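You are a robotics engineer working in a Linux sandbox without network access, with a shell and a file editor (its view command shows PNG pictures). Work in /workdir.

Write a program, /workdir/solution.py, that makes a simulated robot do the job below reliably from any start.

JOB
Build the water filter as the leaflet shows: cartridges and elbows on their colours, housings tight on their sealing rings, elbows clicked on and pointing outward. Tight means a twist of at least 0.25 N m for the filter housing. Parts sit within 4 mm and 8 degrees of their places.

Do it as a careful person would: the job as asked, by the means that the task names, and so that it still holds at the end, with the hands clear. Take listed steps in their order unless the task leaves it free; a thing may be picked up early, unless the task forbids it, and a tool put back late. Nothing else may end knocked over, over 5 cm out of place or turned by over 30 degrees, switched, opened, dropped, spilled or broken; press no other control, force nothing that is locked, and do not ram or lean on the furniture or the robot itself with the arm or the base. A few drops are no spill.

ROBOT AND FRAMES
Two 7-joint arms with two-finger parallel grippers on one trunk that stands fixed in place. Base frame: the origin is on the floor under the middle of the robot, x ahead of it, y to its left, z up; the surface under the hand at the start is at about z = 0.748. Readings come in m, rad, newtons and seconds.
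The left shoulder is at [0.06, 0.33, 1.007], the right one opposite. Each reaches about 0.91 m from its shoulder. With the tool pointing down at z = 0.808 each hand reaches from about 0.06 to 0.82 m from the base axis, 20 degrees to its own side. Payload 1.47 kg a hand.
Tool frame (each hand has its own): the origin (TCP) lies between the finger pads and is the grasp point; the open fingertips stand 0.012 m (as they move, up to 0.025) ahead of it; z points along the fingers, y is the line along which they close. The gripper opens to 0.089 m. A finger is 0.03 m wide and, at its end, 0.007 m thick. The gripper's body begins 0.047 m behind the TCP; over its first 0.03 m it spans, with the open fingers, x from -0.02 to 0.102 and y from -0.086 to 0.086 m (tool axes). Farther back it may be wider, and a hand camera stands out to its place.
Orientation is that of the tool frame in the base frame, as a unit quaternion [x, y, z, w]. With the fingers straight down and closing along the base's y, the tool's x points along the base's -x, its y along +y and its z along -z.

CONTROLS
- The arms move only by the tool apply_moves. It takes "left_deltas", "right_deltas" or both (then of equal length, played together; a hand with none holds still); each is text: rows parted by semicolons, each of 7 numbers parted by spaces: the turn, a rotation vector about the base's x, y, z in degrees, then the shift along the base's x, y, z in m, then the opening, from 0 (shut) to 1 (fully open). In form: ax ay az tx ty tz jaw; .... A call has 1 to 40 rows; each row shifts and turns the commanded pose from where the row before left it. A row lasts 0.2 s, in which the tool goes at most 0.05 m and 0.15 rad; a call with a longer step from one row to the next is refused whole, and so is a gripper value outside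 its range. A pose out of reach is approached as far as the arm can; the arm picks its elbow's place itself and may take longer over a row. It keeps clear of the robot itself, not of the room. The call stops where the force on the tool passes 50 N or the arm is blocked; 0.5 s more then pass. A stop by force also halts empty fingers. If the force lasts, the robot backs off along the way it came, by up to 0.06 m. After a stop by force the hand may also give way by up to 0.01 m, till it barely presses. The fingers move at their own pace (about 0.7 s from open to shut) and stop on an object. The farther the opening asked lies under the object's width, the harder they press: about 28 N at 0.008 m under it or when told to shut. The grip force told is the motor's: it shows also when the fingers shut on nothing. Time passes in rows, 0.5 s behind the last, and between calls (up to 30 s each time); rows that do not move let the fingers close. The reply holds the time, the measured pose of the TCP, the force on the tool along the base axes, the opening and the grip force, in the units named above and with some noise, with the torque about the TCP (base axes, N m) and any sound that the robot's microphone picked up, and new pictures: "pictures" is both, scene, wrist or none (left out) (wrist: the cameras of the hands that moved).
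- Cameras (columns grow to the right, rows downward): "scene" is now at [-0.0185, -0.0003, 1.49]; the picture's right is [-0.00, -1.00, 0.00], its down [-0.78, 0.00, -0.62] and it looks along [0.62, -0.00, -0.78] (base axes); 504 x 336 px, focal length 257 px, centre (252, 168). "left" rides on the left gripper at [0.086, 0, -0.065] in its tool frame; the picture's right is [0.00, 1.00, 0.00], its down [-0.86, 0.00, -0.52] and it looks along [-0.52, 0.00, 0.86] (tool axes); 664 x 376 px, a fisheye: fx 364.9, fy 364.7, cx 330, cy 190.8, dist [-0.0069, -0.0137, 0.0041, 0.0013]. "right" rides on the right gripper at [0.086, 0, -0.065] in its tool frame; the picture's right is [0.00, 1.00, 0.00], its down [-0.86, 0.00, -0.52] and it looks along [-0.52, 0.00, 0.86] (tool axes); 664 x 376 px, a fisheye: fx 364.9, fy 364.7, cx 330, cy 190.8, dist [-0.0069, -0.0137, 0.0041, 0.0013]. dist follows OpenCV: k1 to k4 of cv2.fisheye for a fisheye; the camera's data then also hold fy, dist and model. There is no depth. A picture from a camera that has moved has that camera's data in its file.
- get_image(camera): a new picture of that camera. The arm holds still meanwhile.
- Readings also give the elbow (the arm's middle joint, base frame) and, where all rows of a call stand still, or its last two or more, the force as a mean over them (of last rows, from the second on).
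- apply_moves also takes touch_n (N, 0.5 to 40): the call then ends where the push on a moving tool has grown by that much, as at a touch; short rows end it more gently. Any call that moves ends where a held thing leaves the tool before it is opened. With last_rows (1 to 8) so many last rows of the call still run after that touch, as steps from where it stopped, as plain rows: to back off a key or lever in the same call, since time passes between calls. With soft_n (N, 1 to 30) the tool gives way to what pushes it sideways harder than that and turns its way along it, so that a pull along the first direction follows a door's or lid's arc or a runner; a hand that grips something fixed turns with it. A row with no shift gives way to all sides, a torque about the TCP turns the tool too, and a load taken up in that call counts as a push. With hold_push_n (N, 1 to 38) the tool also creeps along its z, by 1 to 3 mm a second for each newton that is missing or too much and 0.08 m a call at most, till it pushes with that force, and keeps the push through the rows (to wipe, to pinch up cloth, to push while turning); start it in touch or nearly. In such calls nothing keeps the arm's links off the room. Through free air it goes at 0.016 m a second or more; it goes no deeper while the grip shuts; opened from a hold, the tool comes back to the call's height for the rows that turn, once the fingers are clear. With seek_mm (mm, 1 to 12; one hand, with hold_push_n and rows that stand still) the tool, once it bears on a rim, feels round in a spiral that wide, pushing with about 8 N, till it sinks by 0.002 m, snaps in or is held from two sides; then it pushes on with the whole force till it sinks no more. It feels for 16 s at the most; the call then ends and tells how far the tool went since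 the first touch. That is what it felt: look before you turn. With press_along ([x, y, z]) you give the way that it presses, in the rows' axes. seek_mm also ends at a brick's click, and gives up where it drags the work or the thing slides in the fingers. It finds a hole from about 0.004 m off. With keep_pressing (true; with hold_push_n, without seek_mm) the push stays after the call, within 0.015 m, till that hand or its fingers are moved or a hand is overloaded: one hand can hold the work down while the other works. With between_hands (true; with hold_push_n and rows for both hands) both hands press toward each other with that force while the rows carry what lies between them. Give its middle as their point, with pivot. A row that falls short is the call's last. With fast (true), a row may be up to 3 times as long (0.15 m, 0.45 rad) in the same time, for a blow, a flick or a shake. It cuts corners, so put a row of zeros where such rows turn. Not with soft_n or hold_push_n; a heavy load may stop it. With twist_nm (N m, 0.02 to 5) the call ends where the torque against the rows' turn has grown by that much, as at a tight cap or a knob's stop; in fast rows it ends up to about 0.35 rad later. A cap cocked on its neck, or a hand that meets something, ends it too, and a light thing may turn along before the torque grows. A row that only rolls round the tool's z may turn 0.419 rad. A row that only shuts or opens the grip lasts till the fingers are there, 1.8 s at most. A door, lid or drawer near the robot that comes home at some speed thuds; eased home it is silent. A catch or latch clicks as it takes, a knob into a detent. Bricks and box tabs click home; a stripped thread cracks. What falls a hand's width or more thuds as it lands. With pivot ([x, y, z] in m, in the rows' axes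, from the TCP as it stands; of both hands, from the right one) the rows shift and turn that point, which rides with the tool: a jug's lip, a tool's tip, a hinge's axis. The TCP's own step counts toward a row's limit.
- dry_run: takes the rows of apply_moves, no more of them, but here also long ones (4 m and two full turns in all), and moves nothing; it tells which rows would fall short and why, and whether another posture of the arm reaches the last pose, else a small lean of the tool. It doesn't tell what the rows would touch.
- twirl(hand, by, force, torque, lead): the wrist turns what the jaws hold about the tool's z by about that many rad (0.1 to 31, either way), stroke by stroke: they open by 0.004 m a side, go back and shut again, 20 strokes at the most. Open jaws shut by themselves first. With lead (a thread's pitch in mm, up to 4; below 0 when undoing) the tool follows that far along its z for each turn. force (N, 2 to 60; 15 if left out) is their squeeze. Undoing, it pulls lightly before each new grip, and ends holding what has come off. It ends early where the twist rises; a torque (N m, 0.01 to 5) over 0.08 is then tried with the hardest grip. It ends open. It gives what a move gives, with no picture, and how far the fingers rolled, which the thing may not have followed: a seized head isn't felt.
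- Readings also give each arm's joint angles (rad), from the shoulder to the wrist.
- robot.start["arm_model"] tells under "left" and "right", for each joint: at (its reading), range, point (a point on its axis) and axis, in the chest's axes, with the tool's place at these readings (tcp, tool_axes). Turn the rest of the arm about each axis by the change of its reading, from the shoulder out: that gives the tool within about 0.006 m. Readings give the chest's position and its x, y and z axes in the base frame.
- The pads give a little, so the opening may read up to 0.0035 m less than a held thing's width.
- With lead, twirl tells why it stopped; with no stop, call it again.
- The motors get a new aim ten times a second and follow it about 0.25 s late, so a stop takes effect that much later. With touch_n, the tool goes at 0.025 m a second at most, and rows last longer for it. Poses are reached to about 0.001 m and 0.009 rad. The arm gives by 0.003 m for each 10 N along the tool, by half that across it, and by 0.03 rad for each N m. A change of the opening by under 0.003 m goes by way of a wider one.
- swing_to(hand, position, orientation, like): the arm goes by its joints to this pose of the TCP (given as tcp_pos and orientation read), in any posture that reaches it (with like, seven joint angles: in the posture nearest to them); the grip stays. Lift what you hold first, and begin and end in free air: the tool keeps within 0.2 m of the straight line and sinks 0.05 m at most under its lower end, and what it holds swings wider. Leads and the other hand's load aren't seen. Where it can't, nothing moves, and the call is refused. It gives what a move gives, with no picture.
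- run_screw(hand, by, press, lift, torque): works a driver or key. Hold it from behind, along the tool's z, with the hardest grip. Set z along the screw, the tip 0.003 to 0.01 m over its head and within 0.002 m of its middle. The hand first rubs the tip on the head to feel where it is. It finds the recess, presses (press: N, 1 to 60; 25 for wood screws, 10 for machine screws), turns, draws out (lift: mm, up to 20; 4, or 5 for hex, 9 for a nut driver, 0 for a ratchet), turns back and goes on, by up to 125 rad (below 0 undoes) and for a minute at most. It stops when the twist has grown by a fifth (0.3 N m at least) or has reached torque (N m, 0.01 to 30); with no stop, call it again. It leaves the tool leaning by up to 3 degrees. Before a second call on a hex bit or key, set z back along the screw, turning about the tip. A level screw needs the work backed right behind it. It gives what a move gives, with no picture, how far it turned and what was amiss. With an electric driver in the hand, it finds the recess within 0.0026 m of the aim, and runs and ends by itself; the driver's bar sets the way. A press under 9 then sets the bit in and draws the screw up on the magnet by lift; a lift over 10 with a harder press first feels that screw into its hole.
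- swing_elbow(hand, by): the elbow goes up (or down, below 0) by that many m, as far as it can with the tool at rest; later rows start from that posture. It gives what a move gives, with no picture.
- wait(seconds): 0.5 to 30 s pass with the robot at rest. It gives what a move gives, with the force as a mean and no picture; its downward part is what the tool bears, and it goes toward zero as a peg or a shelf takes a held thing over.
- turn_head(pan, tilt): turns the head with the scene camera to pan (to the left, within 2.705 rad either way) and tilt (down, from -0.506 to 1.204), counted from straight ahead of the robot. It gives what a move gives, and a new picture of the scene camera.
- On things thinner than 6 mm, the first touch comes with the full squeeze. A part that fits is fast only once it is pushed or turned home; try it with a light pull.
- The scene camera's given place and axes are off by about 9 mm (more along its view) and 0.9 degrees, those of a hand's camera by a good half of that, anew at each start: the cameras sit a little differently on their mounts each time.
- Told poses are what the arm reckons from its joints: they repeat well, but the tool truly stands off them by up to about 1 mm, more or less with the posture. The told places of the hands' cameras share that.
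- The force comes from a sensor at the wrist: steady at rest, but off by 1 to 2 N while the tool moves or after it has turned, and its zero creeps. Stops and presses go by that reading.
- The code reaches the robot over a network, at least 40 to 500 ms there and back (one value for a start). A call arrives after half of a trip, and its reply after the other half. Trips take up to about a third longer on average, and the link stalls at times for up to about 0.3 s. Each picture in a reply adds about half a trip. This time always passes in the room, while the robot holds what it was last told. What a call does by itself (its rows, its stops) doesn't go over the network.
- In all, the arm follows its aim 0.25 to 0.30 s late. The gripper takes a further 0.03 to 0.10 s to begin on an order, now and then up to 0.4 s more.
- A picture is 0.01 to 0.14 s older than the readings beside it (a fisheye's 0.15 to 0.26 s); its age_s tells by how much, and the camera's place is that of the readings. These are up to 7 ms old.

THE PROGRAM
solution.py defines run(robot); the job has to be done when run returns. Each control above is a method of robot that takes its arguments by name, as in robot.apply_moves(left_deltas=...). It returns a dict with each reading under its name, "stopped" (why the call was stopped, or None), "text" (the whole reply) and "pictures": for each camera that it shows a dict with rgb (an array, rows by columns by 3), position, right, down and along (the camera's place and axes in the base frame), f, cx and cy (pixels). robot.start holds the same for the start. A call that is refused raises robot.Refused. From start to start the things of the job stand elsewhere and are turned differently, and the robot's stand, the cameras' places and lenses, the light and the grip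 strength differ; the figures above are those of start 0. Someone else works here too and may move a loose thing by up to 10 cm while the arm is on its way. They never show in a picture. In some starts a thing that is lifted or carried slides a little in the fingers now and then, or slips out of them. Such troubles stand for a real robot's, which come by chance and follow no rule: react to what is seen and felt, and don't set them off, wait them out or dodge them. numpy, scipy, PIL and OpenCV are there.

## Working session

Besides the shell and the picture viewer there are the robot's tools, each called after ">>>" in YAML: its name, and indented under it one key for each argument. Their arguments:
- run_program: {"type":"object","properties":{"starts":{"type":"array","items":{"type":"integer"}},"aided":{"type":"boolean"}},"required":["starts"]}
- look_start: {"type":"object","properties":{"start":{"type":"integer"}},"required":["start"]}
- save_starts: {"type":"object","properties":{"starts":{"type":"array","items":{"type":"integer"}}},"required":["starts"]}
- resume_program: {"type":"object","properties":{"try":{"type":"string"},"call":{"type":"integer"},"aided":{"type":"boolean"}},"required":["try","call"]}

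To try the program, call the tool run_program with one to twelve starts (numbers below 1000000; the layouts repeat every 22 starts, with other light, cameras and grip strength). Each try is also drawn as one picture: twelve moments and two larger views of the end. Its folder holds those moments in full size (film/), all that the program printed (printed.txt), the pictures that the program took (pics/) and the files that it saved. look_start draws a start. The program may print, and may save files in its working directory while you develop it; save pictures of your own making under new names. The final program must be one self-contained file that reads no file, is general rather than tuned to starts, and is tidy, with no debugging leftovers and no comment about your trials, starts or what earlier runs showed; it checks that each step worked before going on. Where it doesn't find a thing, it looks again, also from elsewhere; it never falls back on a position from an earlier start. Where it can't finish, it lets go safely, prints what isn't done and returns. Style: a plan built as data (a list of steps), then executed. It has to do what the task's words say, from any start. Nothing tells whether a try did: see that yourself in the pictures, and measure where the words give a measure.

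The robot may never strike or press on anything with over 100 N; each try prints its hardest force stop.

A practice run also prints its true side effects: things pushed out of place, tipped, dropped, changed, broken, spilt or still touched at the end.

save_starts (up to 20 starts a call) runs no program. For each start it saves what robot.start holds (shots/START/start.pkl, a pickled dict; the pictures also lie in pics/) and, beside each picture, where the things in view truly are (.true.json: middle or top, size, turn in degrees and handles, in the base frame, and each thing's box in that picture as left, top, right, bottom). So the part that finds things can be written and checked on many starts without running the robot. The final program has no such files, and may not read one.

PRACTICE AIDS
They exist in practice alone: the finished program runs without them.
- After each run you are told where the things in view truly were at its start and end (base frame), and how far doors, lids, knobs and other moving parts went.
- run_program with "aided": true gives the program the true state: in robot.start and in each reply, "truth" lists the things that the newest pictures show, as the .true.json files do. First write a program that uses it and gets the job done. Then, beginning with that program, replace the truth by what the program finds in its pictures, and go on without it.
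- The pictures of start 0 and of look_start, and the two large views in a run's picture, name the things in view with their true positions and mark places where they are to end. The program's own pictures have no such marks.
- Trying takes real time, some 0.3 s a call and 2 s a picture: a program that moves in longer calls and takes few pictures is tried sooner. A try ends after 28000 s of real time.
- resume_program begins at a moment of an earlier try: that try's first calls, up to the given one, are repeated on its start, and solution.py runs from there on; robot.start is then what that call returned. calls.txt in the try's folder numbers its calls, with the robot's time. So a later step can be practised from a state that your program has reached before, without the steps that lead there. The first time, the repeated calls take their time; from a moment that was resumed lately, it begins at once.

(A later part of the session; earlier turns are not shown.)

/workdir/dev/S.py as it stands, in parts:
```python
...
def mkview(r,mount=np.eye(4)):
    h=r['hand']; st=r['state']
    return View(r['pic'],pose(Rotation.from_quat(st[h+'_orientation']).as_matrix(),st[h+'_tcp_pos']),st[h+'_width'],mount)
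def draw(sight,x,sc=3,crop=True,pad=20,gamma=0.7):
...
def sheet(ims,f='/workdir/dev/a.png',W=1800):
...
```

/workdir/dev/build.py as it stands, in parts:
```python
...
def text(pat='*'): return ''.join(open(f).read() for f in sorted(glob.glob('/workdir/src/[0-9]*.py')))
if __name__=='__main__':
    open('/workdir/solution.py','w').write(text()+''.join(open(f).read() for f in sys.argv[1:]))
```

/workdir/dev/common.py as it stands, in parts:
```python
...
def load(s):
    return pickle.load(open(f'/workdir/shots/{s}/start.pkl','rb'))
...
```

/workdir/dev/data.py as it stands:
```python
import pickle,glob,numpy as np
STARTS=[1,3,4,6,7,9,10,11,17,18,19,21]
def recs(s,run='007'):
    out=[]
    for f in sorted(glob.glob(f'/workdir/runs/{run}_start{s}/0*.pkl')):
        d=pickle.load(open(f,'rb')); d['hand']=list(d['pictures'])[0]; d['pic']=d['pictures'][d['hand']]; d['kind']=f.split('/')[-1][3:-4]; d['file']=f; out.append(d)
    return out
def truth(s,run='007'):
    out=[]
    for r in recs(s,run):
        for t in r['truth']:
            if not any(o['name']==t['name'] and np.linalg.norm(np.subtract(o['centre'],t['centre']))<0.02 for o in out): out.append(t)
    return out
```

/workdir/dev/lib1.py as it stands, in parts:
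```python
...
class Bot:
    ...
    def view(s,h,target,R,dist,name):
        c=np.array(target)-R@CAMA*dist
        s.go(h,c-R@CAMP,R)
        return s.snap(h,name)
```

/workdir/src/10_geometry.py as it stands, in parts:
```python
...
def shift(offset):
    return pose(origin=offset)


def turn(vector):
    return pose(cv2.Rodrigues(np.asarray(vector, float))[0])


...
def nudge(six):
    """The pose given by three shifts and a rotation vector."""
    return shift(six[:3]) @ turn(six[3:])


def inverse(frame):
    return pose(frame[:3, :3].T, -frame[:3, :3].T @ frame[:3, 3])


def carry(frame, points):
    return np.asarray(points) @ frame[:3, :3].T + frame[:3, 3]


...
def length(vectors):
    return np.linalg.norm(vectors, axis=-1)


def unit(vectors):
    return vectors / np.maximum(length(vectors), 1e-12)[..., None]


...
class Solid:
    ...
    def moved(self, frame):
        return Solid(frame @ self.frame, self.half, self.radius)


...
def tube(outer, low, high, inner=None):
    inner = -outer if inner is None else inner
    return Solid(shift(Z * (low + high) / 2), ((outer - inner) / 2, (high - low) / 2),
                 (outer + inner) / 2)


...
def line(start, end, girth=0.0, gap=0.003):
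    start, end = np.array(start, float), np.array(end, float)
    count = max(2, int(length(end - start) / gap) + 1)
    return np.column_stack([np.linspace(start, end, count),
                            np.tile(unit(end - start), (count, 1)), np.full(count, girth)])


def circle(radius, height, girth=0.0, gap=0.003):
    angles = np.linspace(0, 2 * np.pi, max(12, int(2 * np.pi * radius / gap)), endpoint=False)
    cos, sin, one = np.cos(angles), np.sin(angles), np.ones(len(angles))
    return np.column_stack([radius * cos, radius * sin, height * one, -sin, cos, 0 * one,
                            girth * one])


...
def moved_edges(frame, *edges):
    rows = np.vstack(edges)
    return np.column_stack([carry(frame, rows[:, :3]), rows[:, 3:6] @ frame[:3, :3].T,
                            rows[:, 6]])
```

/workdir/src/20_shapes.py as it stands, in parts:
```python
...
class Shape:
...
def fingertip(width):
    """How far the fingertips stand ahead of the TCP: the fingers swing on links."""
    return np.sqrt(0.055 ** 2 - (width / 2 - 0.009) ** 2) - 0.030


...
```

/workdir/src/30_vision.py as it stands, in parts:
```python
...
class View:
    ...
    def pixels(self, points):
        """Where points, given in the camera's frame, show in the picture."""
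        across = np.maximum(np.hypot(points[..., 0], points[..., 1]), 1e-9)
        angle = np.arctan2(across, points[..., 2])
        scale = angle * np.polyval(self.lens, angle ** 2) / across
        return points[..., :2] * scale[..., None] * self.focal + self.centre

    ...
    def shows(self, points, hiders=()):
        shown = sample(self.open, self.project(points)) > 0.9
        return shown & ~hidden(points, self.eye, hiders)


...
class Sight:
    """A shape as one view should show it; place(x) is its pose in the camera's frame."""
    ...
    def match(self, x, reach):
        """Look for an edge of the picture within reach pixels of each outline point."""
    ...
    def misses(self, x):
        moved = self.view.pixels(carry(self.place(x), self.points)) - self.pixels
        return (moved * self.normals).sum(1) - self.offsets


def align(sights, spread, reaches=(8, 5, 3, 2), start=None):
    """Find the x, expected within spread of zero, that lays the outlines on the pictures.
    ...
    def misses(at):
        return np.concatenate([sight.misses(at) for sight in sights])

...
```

View /workdir/dev/a.png

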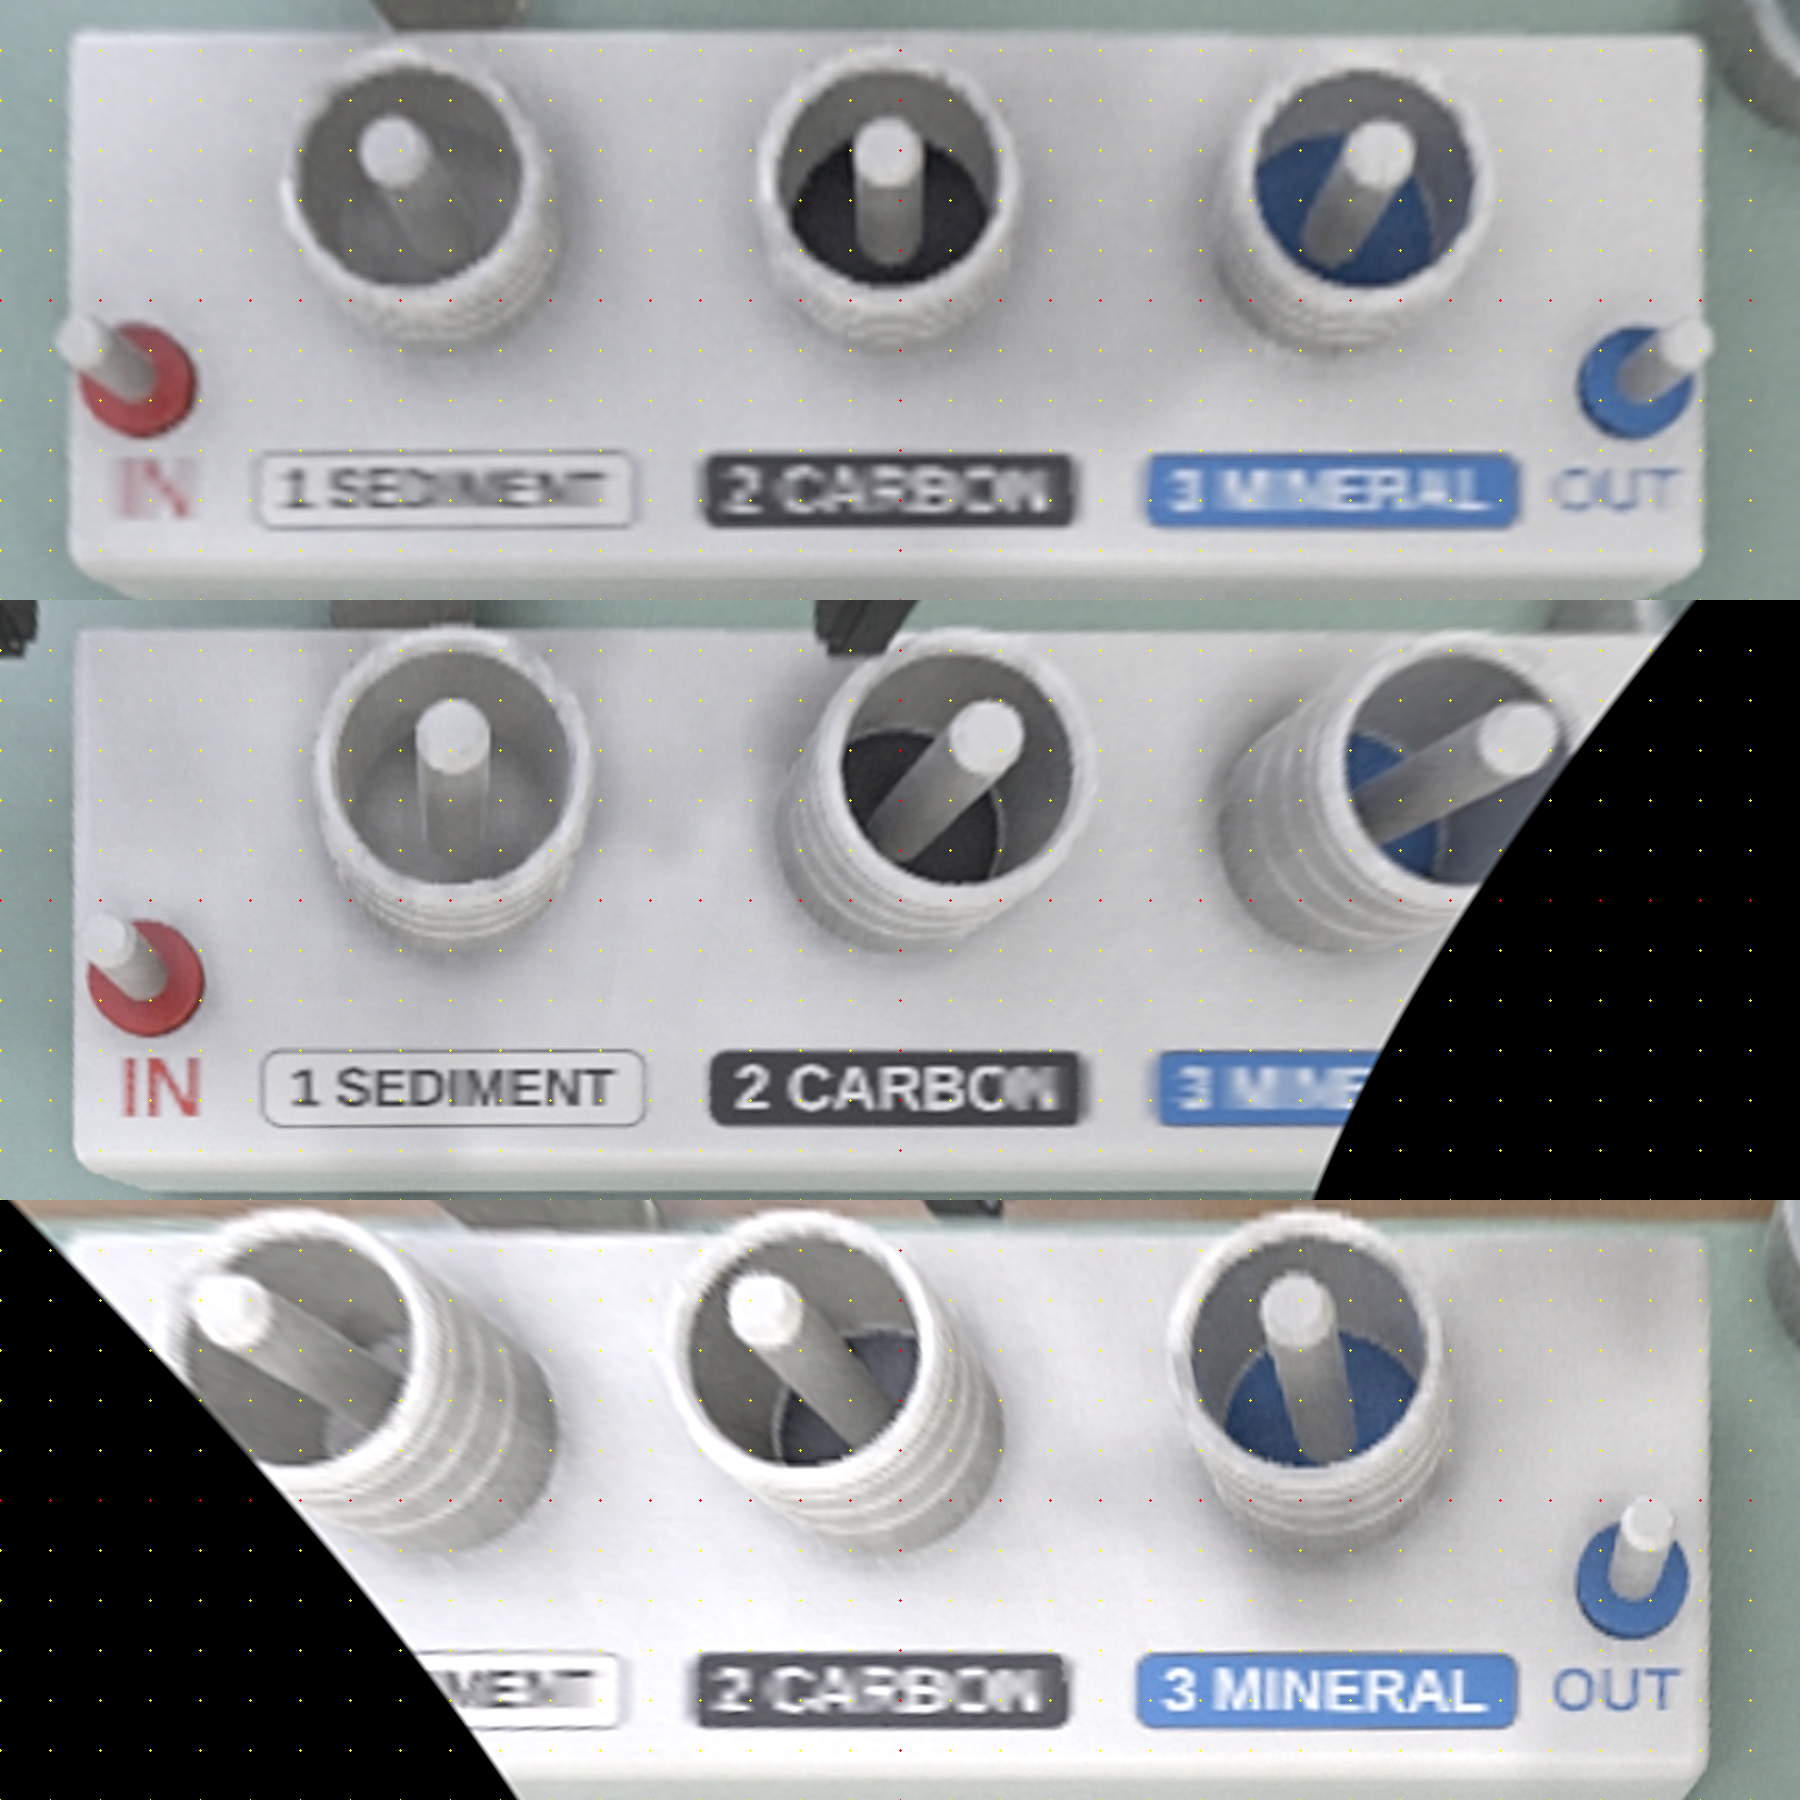

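View /workdir/dev/b.png

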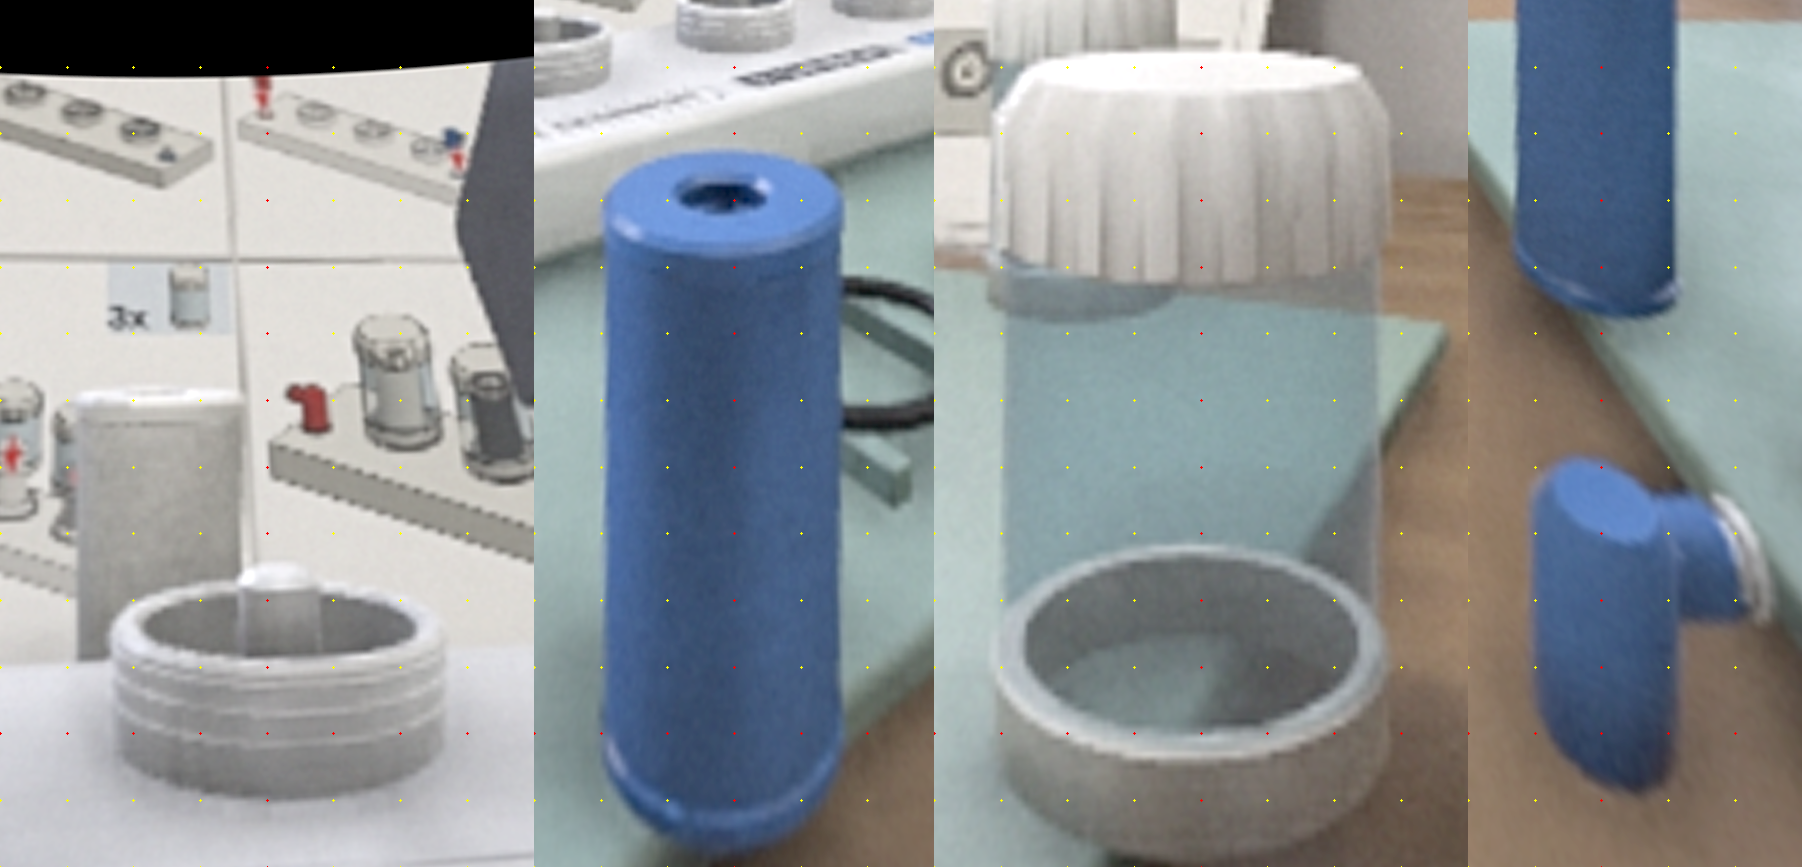

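View /workdir/dev/c.png

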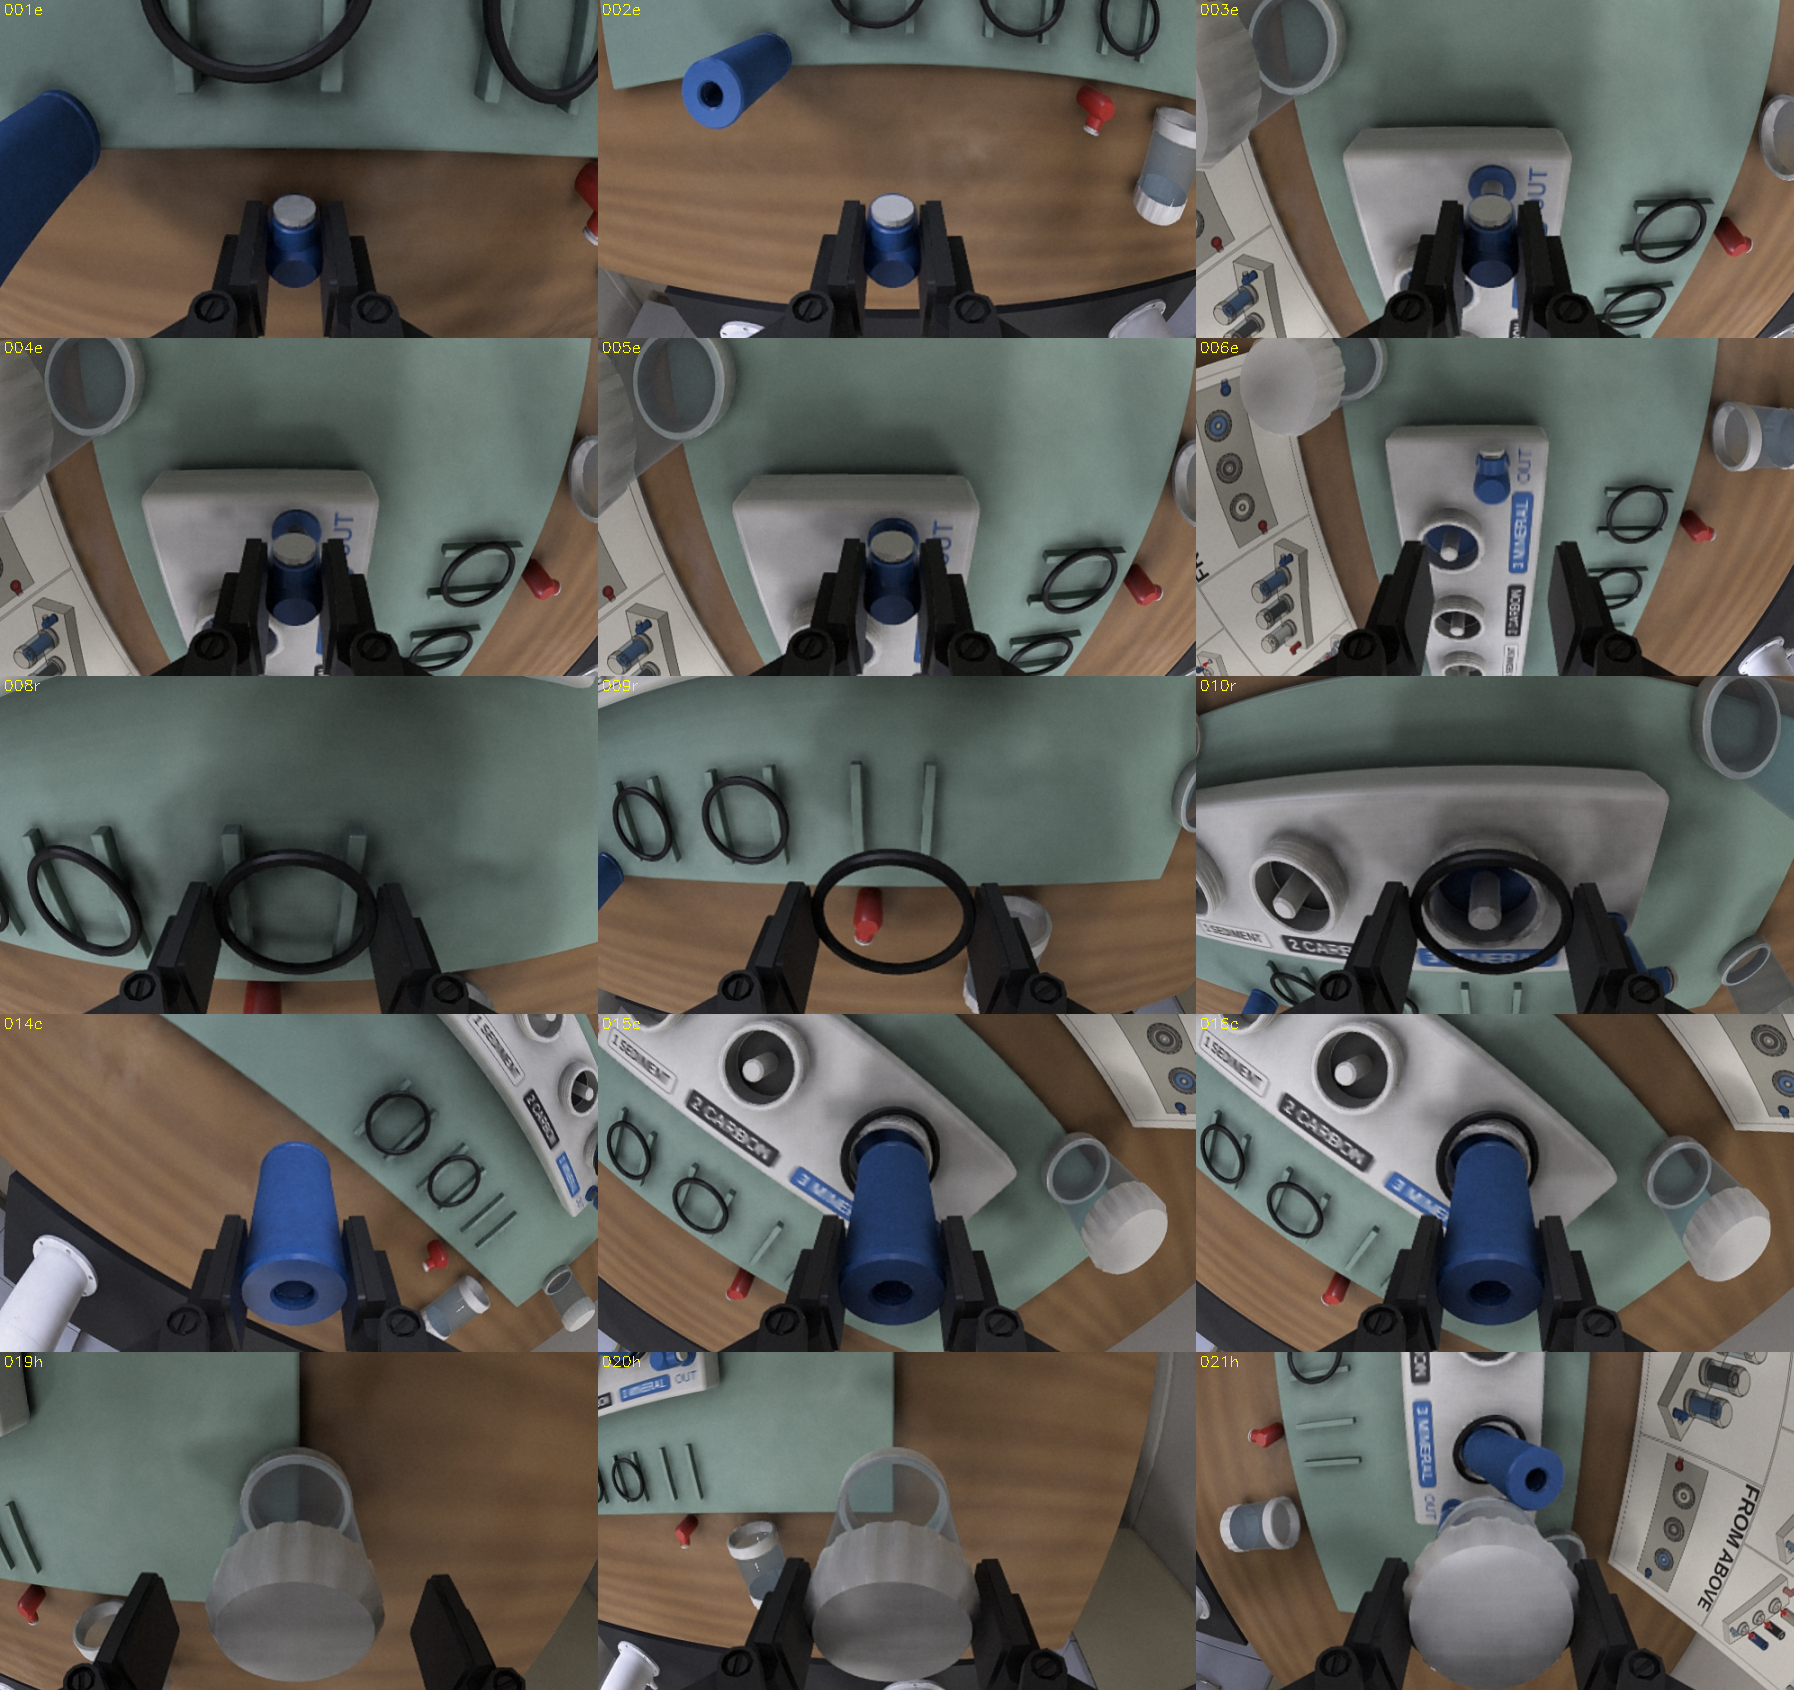

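```bash
cd /workdir/dev && cat > bundle.py <<'EOF'
# generic shape-parameter bundle: groups = list of dict(sights=[(sight, maker)], spread, x); maker(p)->Shape
from S import *
np.set_printoptions(suppress=True,linewidth=200,precision=2)
def pts_of(sight,shape,x):
    frame=sight.place(x); eye=inverse(frame)[:3,3]
    places,directions,girths=np.hsplit(shape.edges[sight.kept],[3,6])
    toward=eye-places; toward=toward-directions*(toward*directions).sum(1,keepdims=True)
    sine=np.minimum(np.abs(girths)/(length(toward)[:,None]+1e-9),1)
    return places+girths*np.sqrt(1-sine**2)*np.cross(directions,unit(toward))+np.abs(girths)*sine*unit(toward)
def step(groups,p,p0,psd,reaches=(3,2),tol=0.7):
    n=len(p); A=np.diag(1/psd**2); b=(p-p0)/psd**2; scores=[]; cache={}
    def shp(mk,k):
        if (id(mk),k) not in cache:
            q=p.copy()
            if k>=0: q[k]+=1e-7
            cache[id(mk),k]=mk(q)
        return cache[id(mk),k]
    for g in groups:
        for s,mk in g['sights']: s.shape=shp(mk,-1)
        S=[s for s,_ in g['sights']]; sp=np.array(g['spread'])
        g['x'],g['score']=align(S,sp,reaches,g['x']); x=g['x']; scores.append(g['score'])
        for s in S: s.match(x,reaches[-1])
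        f=lambda at:np.concatenate([s.misses(at) for s in S])
        m=f(x); w=np.concatenate([s.weights for s in S])/(1+(m/tol)**2)
        Jx=np.column_stack([(f(x+1e-3*d)-m)/1e-3 for d in np.diag(sp)])
        Jp=[]
        for s,mk in g['sights']:
            fr=s.place(x); cols=[]
            for k in range(n):
                sh=shp(mk,k)
                if len(sh.edges)!=len(s.shape.edges) or np.array_equal(sh.edges,s.shape.edges): cols.append(np.zeros(len(s.points))); continue
                cols.append(((s.view.pixels(carry(fr,pts_of(s,sh,x)))-s.pixels)*s.normals).sum(1)/1e-7)
            Jp.append(np.column_stack(cols))
        Jp=np.vstack(Jp)
        Hxx=(Jx.T*w)@Jx+np.eye(len(x)); Hxp=(Jx.T*w)@Jp; gx=Jx.T@(w*m)+x/sp
        A=A+(Jp.T*w)@Jp-Hxp.T@np.linalg.solve(Hxx,Hxp); b=b+Jp.T@(w*m)-Hxp.T@np.linalg.solve(Hxx,gx)
    return p-np.linalg.solve(A,b),np.mean(scores),np.min(scores)
EOF
cat > fitbase.py <<'EOF'
from bundle import *
from data import *
EPI=pickle.load(open('epi.pkl','rb'))
P=dict(neck_u=90,neck_v=15,neck_in=20.5,neck_h=17,floor_r=20,floor_z=0.5,post_r=5.5,post_h=23.5,sp_u=149,sp_v=-18,disc_r=11,disc_z=1.5,lab_u=90,lab_v=-38,lab_a=37.5,lab_b=7.5,lab_z=0,top_a=165,top_b=55,bev=3,top=0,
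 f0=1.0,f1=15.5,f2=0.5,f3=7,f4=11.3,f5=11,f6=0,f7=0)
names=list(P); p0=np.array(list(P.values()))/1000+1e-6; psd=np.full(len(p0),0.0005); psd[names.index('top')]=1e-7
class D:
    def __init__(s,p): s.__dict__.update(zip(names,p))
def base(p):
    d=D(p); E=[]; S=[box((-.162,.162),(-.052,.052),(-0.036,-0.0002))]
    for k in(-1,0,1):
        T=shift([k*d.neck_u,d.neck_v,0])
        E.append(moved_edges(T,circle(d.neck_in,d.neck_h),circle(d.post_r,d.post_h),*([circle(d.floor_r,d.floor_z)] if k>=0 else [])))
        S+=[tube(.0245,0,.0165,.021).moved(T),tube(.0055,0,.023).moved(T)]
        if k>=0:
            T=shift([k*d.lab_u,d.lab_v,d.lab_z])
            for s in(1,-1): E.append(moved_edges(T,line((-.033,s*d.lab_b,0),(.033,s*d.lab_b,0)),line((s*d.lab_a,-.004,0),(s*d.lab_a,.004,0),gap=.002)))
    for s in(1,-1):
        T=shift([s*d.sp_u,d.sp_v,0]); E.append(moved_edges(T,circle(d.disc_r,d.disc_z))); S.append(tube(.006,0,.017).moved(T))
        a,b=d.top_a-d.bev,d.top_b-d.bev
        E+=[line((-s*.155,s*b,-d.bev),(s*.155,s*b,-d.bev),-d.bev,gap=.008),line((s*a,s*.046,-d.bev),(s*a,-s*.046,-d.bev),-d.bev,gap=.006)]
    return Shape(np.vstack(E),S)
def fing(p,w=0.0887):
    d=D(p); pad,tip=w/2,fingertip(w); E=[]
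    for s in (1,-1):
        E+= [line((-0.011,s*(pad+d.f6),tip-d.f0),(0.011,s*(pad+d.f6),tip-d.f0),gap=0.001), line((-d.f1,s*(pad+d.f7),tip-0.006),(-d.f1,s*(pad+d.f7),tip-0.032),gap=0.001),
             line((0.015,s*(pad+0.003),tip-d.f2),(0.015,s*(pad+0.0055),tip-d.f2),gap=0.0002),
             line((0.016,s*(pad+d.f3),tip-0.004),(0.016,s*(pad+d.f3),tip-0.014),gap=0.001),
             line((d.f5,s*(pad+d.f4),tip-0.019),(d.f5,s*(pad+d.f4),tip-0.034),gap=0.001)]
    return Shape(np.vstack(E),[])
NOM=np.array([[-.00061,-.85592,-.5171,.08658],[1,-.0005,-.00036,-.00018],[0,-.5171,.85592,-.06483],[0,0,0,1]])
def groups():
  G=[]
  for s in STARTS:
    R=recs(s); t=[t for t in truth(s) if 'base' in t['name']][0]
    B=shift([*t['centre'][:2],0.796])@turn(Z*t['yaw']*DEG); S=[]
    for k,h in enumerate(('left','right')):
        vs=[(r,mkview(r,nudge(EPI[s,h]))) for r in R if r['hand']==h]
        for r,v in vs:
            if v.shows(B[None,:3,3]).all() or r['kind']=='base':
                S.append((Sight(v,None,lambda x,v=v,k=k,B=B:inverse(v.told@nudge(x[6*k:6*k+6]))@B@nudge([x[12],x[13],0,0,0,x[14]])),base))
        m=mkview(vs[0][0]); m.image=np.mean([u.image for r,u in vs],0)
        S.append((Sight(m,None,lambda x,k=k:inverse(NOM@nudge(x[6*k:6*k+6])),masked=False),fing))
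    G.append(dict(s=s,B=B,sights=S,spread=[.004,.004,.007,.007,.007,.007]*2+[.002,.002,.01],x=np.r_[EPI[s,'left'],EPI[s,'right'],0,0,0]))
  return G
if __name__=='__main__':
    G=groups(); p=p0.copy()
    for it in range(6):
        p,sc,mn=step(G,p,p0,psd,(6,4,3) if it<2 else (3,2)); print(sc,mn,{n:round(float(v*1000),2) for n,v in zip(names,p)})
    for g in G: print(g['s'],len(g['sights']),round(g['score'],2),(g['x']-np.r_[EPI[g['s'],'left'],EPI[g['s'],'right'],0,0,0])*1000)
    pickle.dump((p,{g['s']:g['x'] for g in G}),open('fitbase.pkl','wb'))
    g=G[1]; sheet([draw(s,g['x'],2) for s,_ in g['sights']])
EOF
time python fitbase.py
```

```text
0.5538961842487135 0.5278622206664124 {'neck_u': 89.41, 'neck_v': 13.46, 'neck_in': 20.57, 'neck_h': 17.56, 'floor_r': 20.13, 'floor_z': 0.89, 'post_r': 5.49, 'post_h': 23.77, 'sp_u': 148.21, 'sp_v': -18.15, 'disc_r': 10.96, 'disc_z': 2.0, 'lab_u': 88.87, 'lab_v': -38.88, 'lab_a': 37.1, 'lab_b': 7.51, 'lab_z': 1.06, 'top_a': 164.47, 'top_b': 54.44, 'bev': 2.33, 'top': 0.0, 'f0': 1.01, 'f1': 14.96, 'f2': 1.87, 'f3': 6.81, 'f4': 11.36, 'f5': 10.95, 'f6': 0.54, 'f7': 0.11}
0.6932944600993185 0.6712493699633905 {'neck_u': 88.55, 'neck_v': 12.42, 'neck_in': 20.39, 'neck_h': 17.53, 'floor_r': 20.2, 'floor_z': 0.91, 'post_r': 5.62, 'post_h': 23.73, 'sp_u': 147.99, 'sp_v': -18.15, 'disc_r': 10.98, 'disc_z': 2.02, 'lab_u': 88.53, 'lab_v': -39.06, 'lab_a': 36.98, 'lab_b': 7.51, 'lab_z': 1.34, 'top_a': 164.23, 'top_b': 54.38, 'bev': 2.11, 'top': 0.0, 'f0': 1.2, 'f1': 14.75, 'f2': 2.33, 'f3': 6.81, 'f4': 11.6, 'f5': 10.73, 'f6': 0.65, 'f7': 0.11}
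0.8107787435022463 0.7728832474458415 {'neck_u': 88.18, 'neck_v': 12.02, 'neck_in': 20.32, 'neck_h': 17.47, 'floor_r': 20.17, 'floor_z': 0.89, 'post_r': 5.76, 'post_h': 23.66, 'sp_u': 147.93, 'sp_v': -18.17, 'disc_r': 10.99, 'disc_z': 2.0, 'lab_u': 88.41, 'lab_v': -39.13, 'lab_a': 36.9, 'lab_b': 7.51, 'lab_z': 1.41, 'top_a': 164.15, 'top_b': 54.38, 'bev': 2.03, 'top': 0.0, 'f0': 1.31, 'f1': 14.57, 'f2': 2.42, 'f3': 6.84, 'f4': 11.99, 'f5': 10.31, 'f6': 0.64, 'f7': 0.07}
0.8408203896627002 0.7924931092574969 {'neck_u': 88.04, 'neck_v': 11.87, 'neck_in': 20.3, 'neck_h': 17.47, 'floor_r': 20.14, 'floor_z': 0.91, 'post_r': 5.83, 'post_h': 23.64, 'sp_u': 147.9, 'sp_v': -18.18, 'disc_r': 10.99, 'disc_z': 2.02, 'lab_u': 88.35, 'lab_v': -39.16, 'lab_a': 36.86, 'lab_b': 7.51, 'lab_z': 1.47, 'top_a': 164.12, 'top_b': 54.38, 'bev': 1.95, 'top': 0.0, 'f0': 1.53, 'f1': 14.35, 'f2': 2.51, 'f3': 6.89, 'f4': 12.3, 'f5': 10.0, 'f6': 0.59, 'f7': 0.0}
0.8463477733283821 0.7949713221493065 {'neck_u': 87.99, 'neck_v': 11.81, 'neck_in': 20.29, 'neck_h': 17.47, 'floor_r': 20.12, 'floor_z': 0.93, 'post_r': 5.85, 'post_h': 23.63, 'sp_u': 147.89, 'sp_v': -18.19, 'disc_r': 10.99, 'disc_z': 2.04, 'lab_u': 88.31, 'lab_v': -39.18, 'lab_a': 36.83, 'lab_b': 7.51, 'lab_z': 1.49, 'top_a': 164.11, 'top_b': 54.39, 'bev': 1.91, 'top': 0.0, 'f0': 1.61, 'f1': 14.28, 'f2': 2.56, 'f3': 6.93, 'f4': 12.58, 'f5': 9.71, 'f6': 0.59, 'f7': 0.0}
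0.847610804190473 0.793980518015194 {'neck_u': 87.97, 'neck_v': 11.79, 'neck_in': 20.29, 'neck_h': 17.46, 'floor_r': 20.11, 'floor_z': 0.93, 'post_r': 5.86, 'post_h': 23.62, 'sp_u': 147.89, 'sp_v': -18.19, 'disc_r': 10.99, 'disc_z': 2.03, 'lab_u': 88.28, 'lab_v': -39.18, 'lab_a': 36.81, 'lab_b': 7.51, 'lab_z': 1.49, 'top_a': 164.11, 'top_b': 54.39, 'bev': 1.89, 'top': 0.0, 'f0': 1.74, 'f1': 14.24, 'f2': 2.57, 'f3': 6.96, 'f4': 12.68, 'f5': 9.64, 'f6': 0.55, 'f7': 0.01}
1 14 0.79 [ 0.41  1.52 -1.84  0.98 -1.81  0.92  0.16  0.25  0.39  1.67  1.03 -0.47 -0.92 -0.26  1.24]
3 15 0.87 [ 0.13  1.52 -0.98  1.99 -0.07  0.08 -0.14  1.45 -0.89  1.82 -1.79 -0.52  1.32  0.46  1.74]
4 15 0.84 [-0.02  0.39  0.12  1.39  0.71 -1.43  0.23  0.02  0.44 -0.76 -1.48 -0.89 -0.95 -0.3   7.43]
6 15 0.89 [-0.58  0.62 -0.33  1.04  1.31  0.08 -0.21  0.94 -1.07  0.41 -0.09  0.48 -0.47  0.9   0.49]
7 15 0.87 [-0.09  0.59 -0.23  0.83  1.16  0.7  -0.14  0.62 -0.92 -0.63 -1.86 -0.62  0.6   0.18 -0.17]
9 18 0.85 [ 0.12  1.09 -0.68  2.66 -0.55 -0.45 -0.27  0.76 -0.76 -0.53 -0.   -0.3   0.76  0.64 -0.51]
10 17 0.88 [ 0.03 -0.02 -0.24 -0.62 -0.49 -0.91  0.12  0.41 -0.36  1.27  0.74 -0.18 -2.18 -0.17  0.1 ]
11 18 0.84 [ 0.01  0.64 -1.26  0.35  1.61 -0.32  0.24  0.39  0.68  0.27 -2.51 -0.54 -0.74  0.86  0.99]
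17 19 0.8 [-0.36 -0.4   0.16 -2.8   1.09  1.75  0.1  -0.13  0.01  1.28 -0.38  0.96 -1.24 -1.74 -1.4 ]
18 14 0.86 [ 0.19  0.88 -0.39  0.58  0.41  0.85  0.02  0.95  0.12  2.61 -0.04  0.36 -0.71 -1.54  5.16]
19 15 0.86 [-0.33 -0.64  1.17 -1.92  0.28 -0.69 -0.43  0.79 -0.13  1.66  0.66 -0.65  0.55 -0.54 -1.17]
21 18 0.8 [-0.06 -0.69 -0.13 -3.04 -0.27  1.5  -0.37  0.17 -1.01  0.26  1.78  2.35  0.35  2.17 -0.29]
real	0m35.188s
user	0m38.547s
sys	0m1.083s
```

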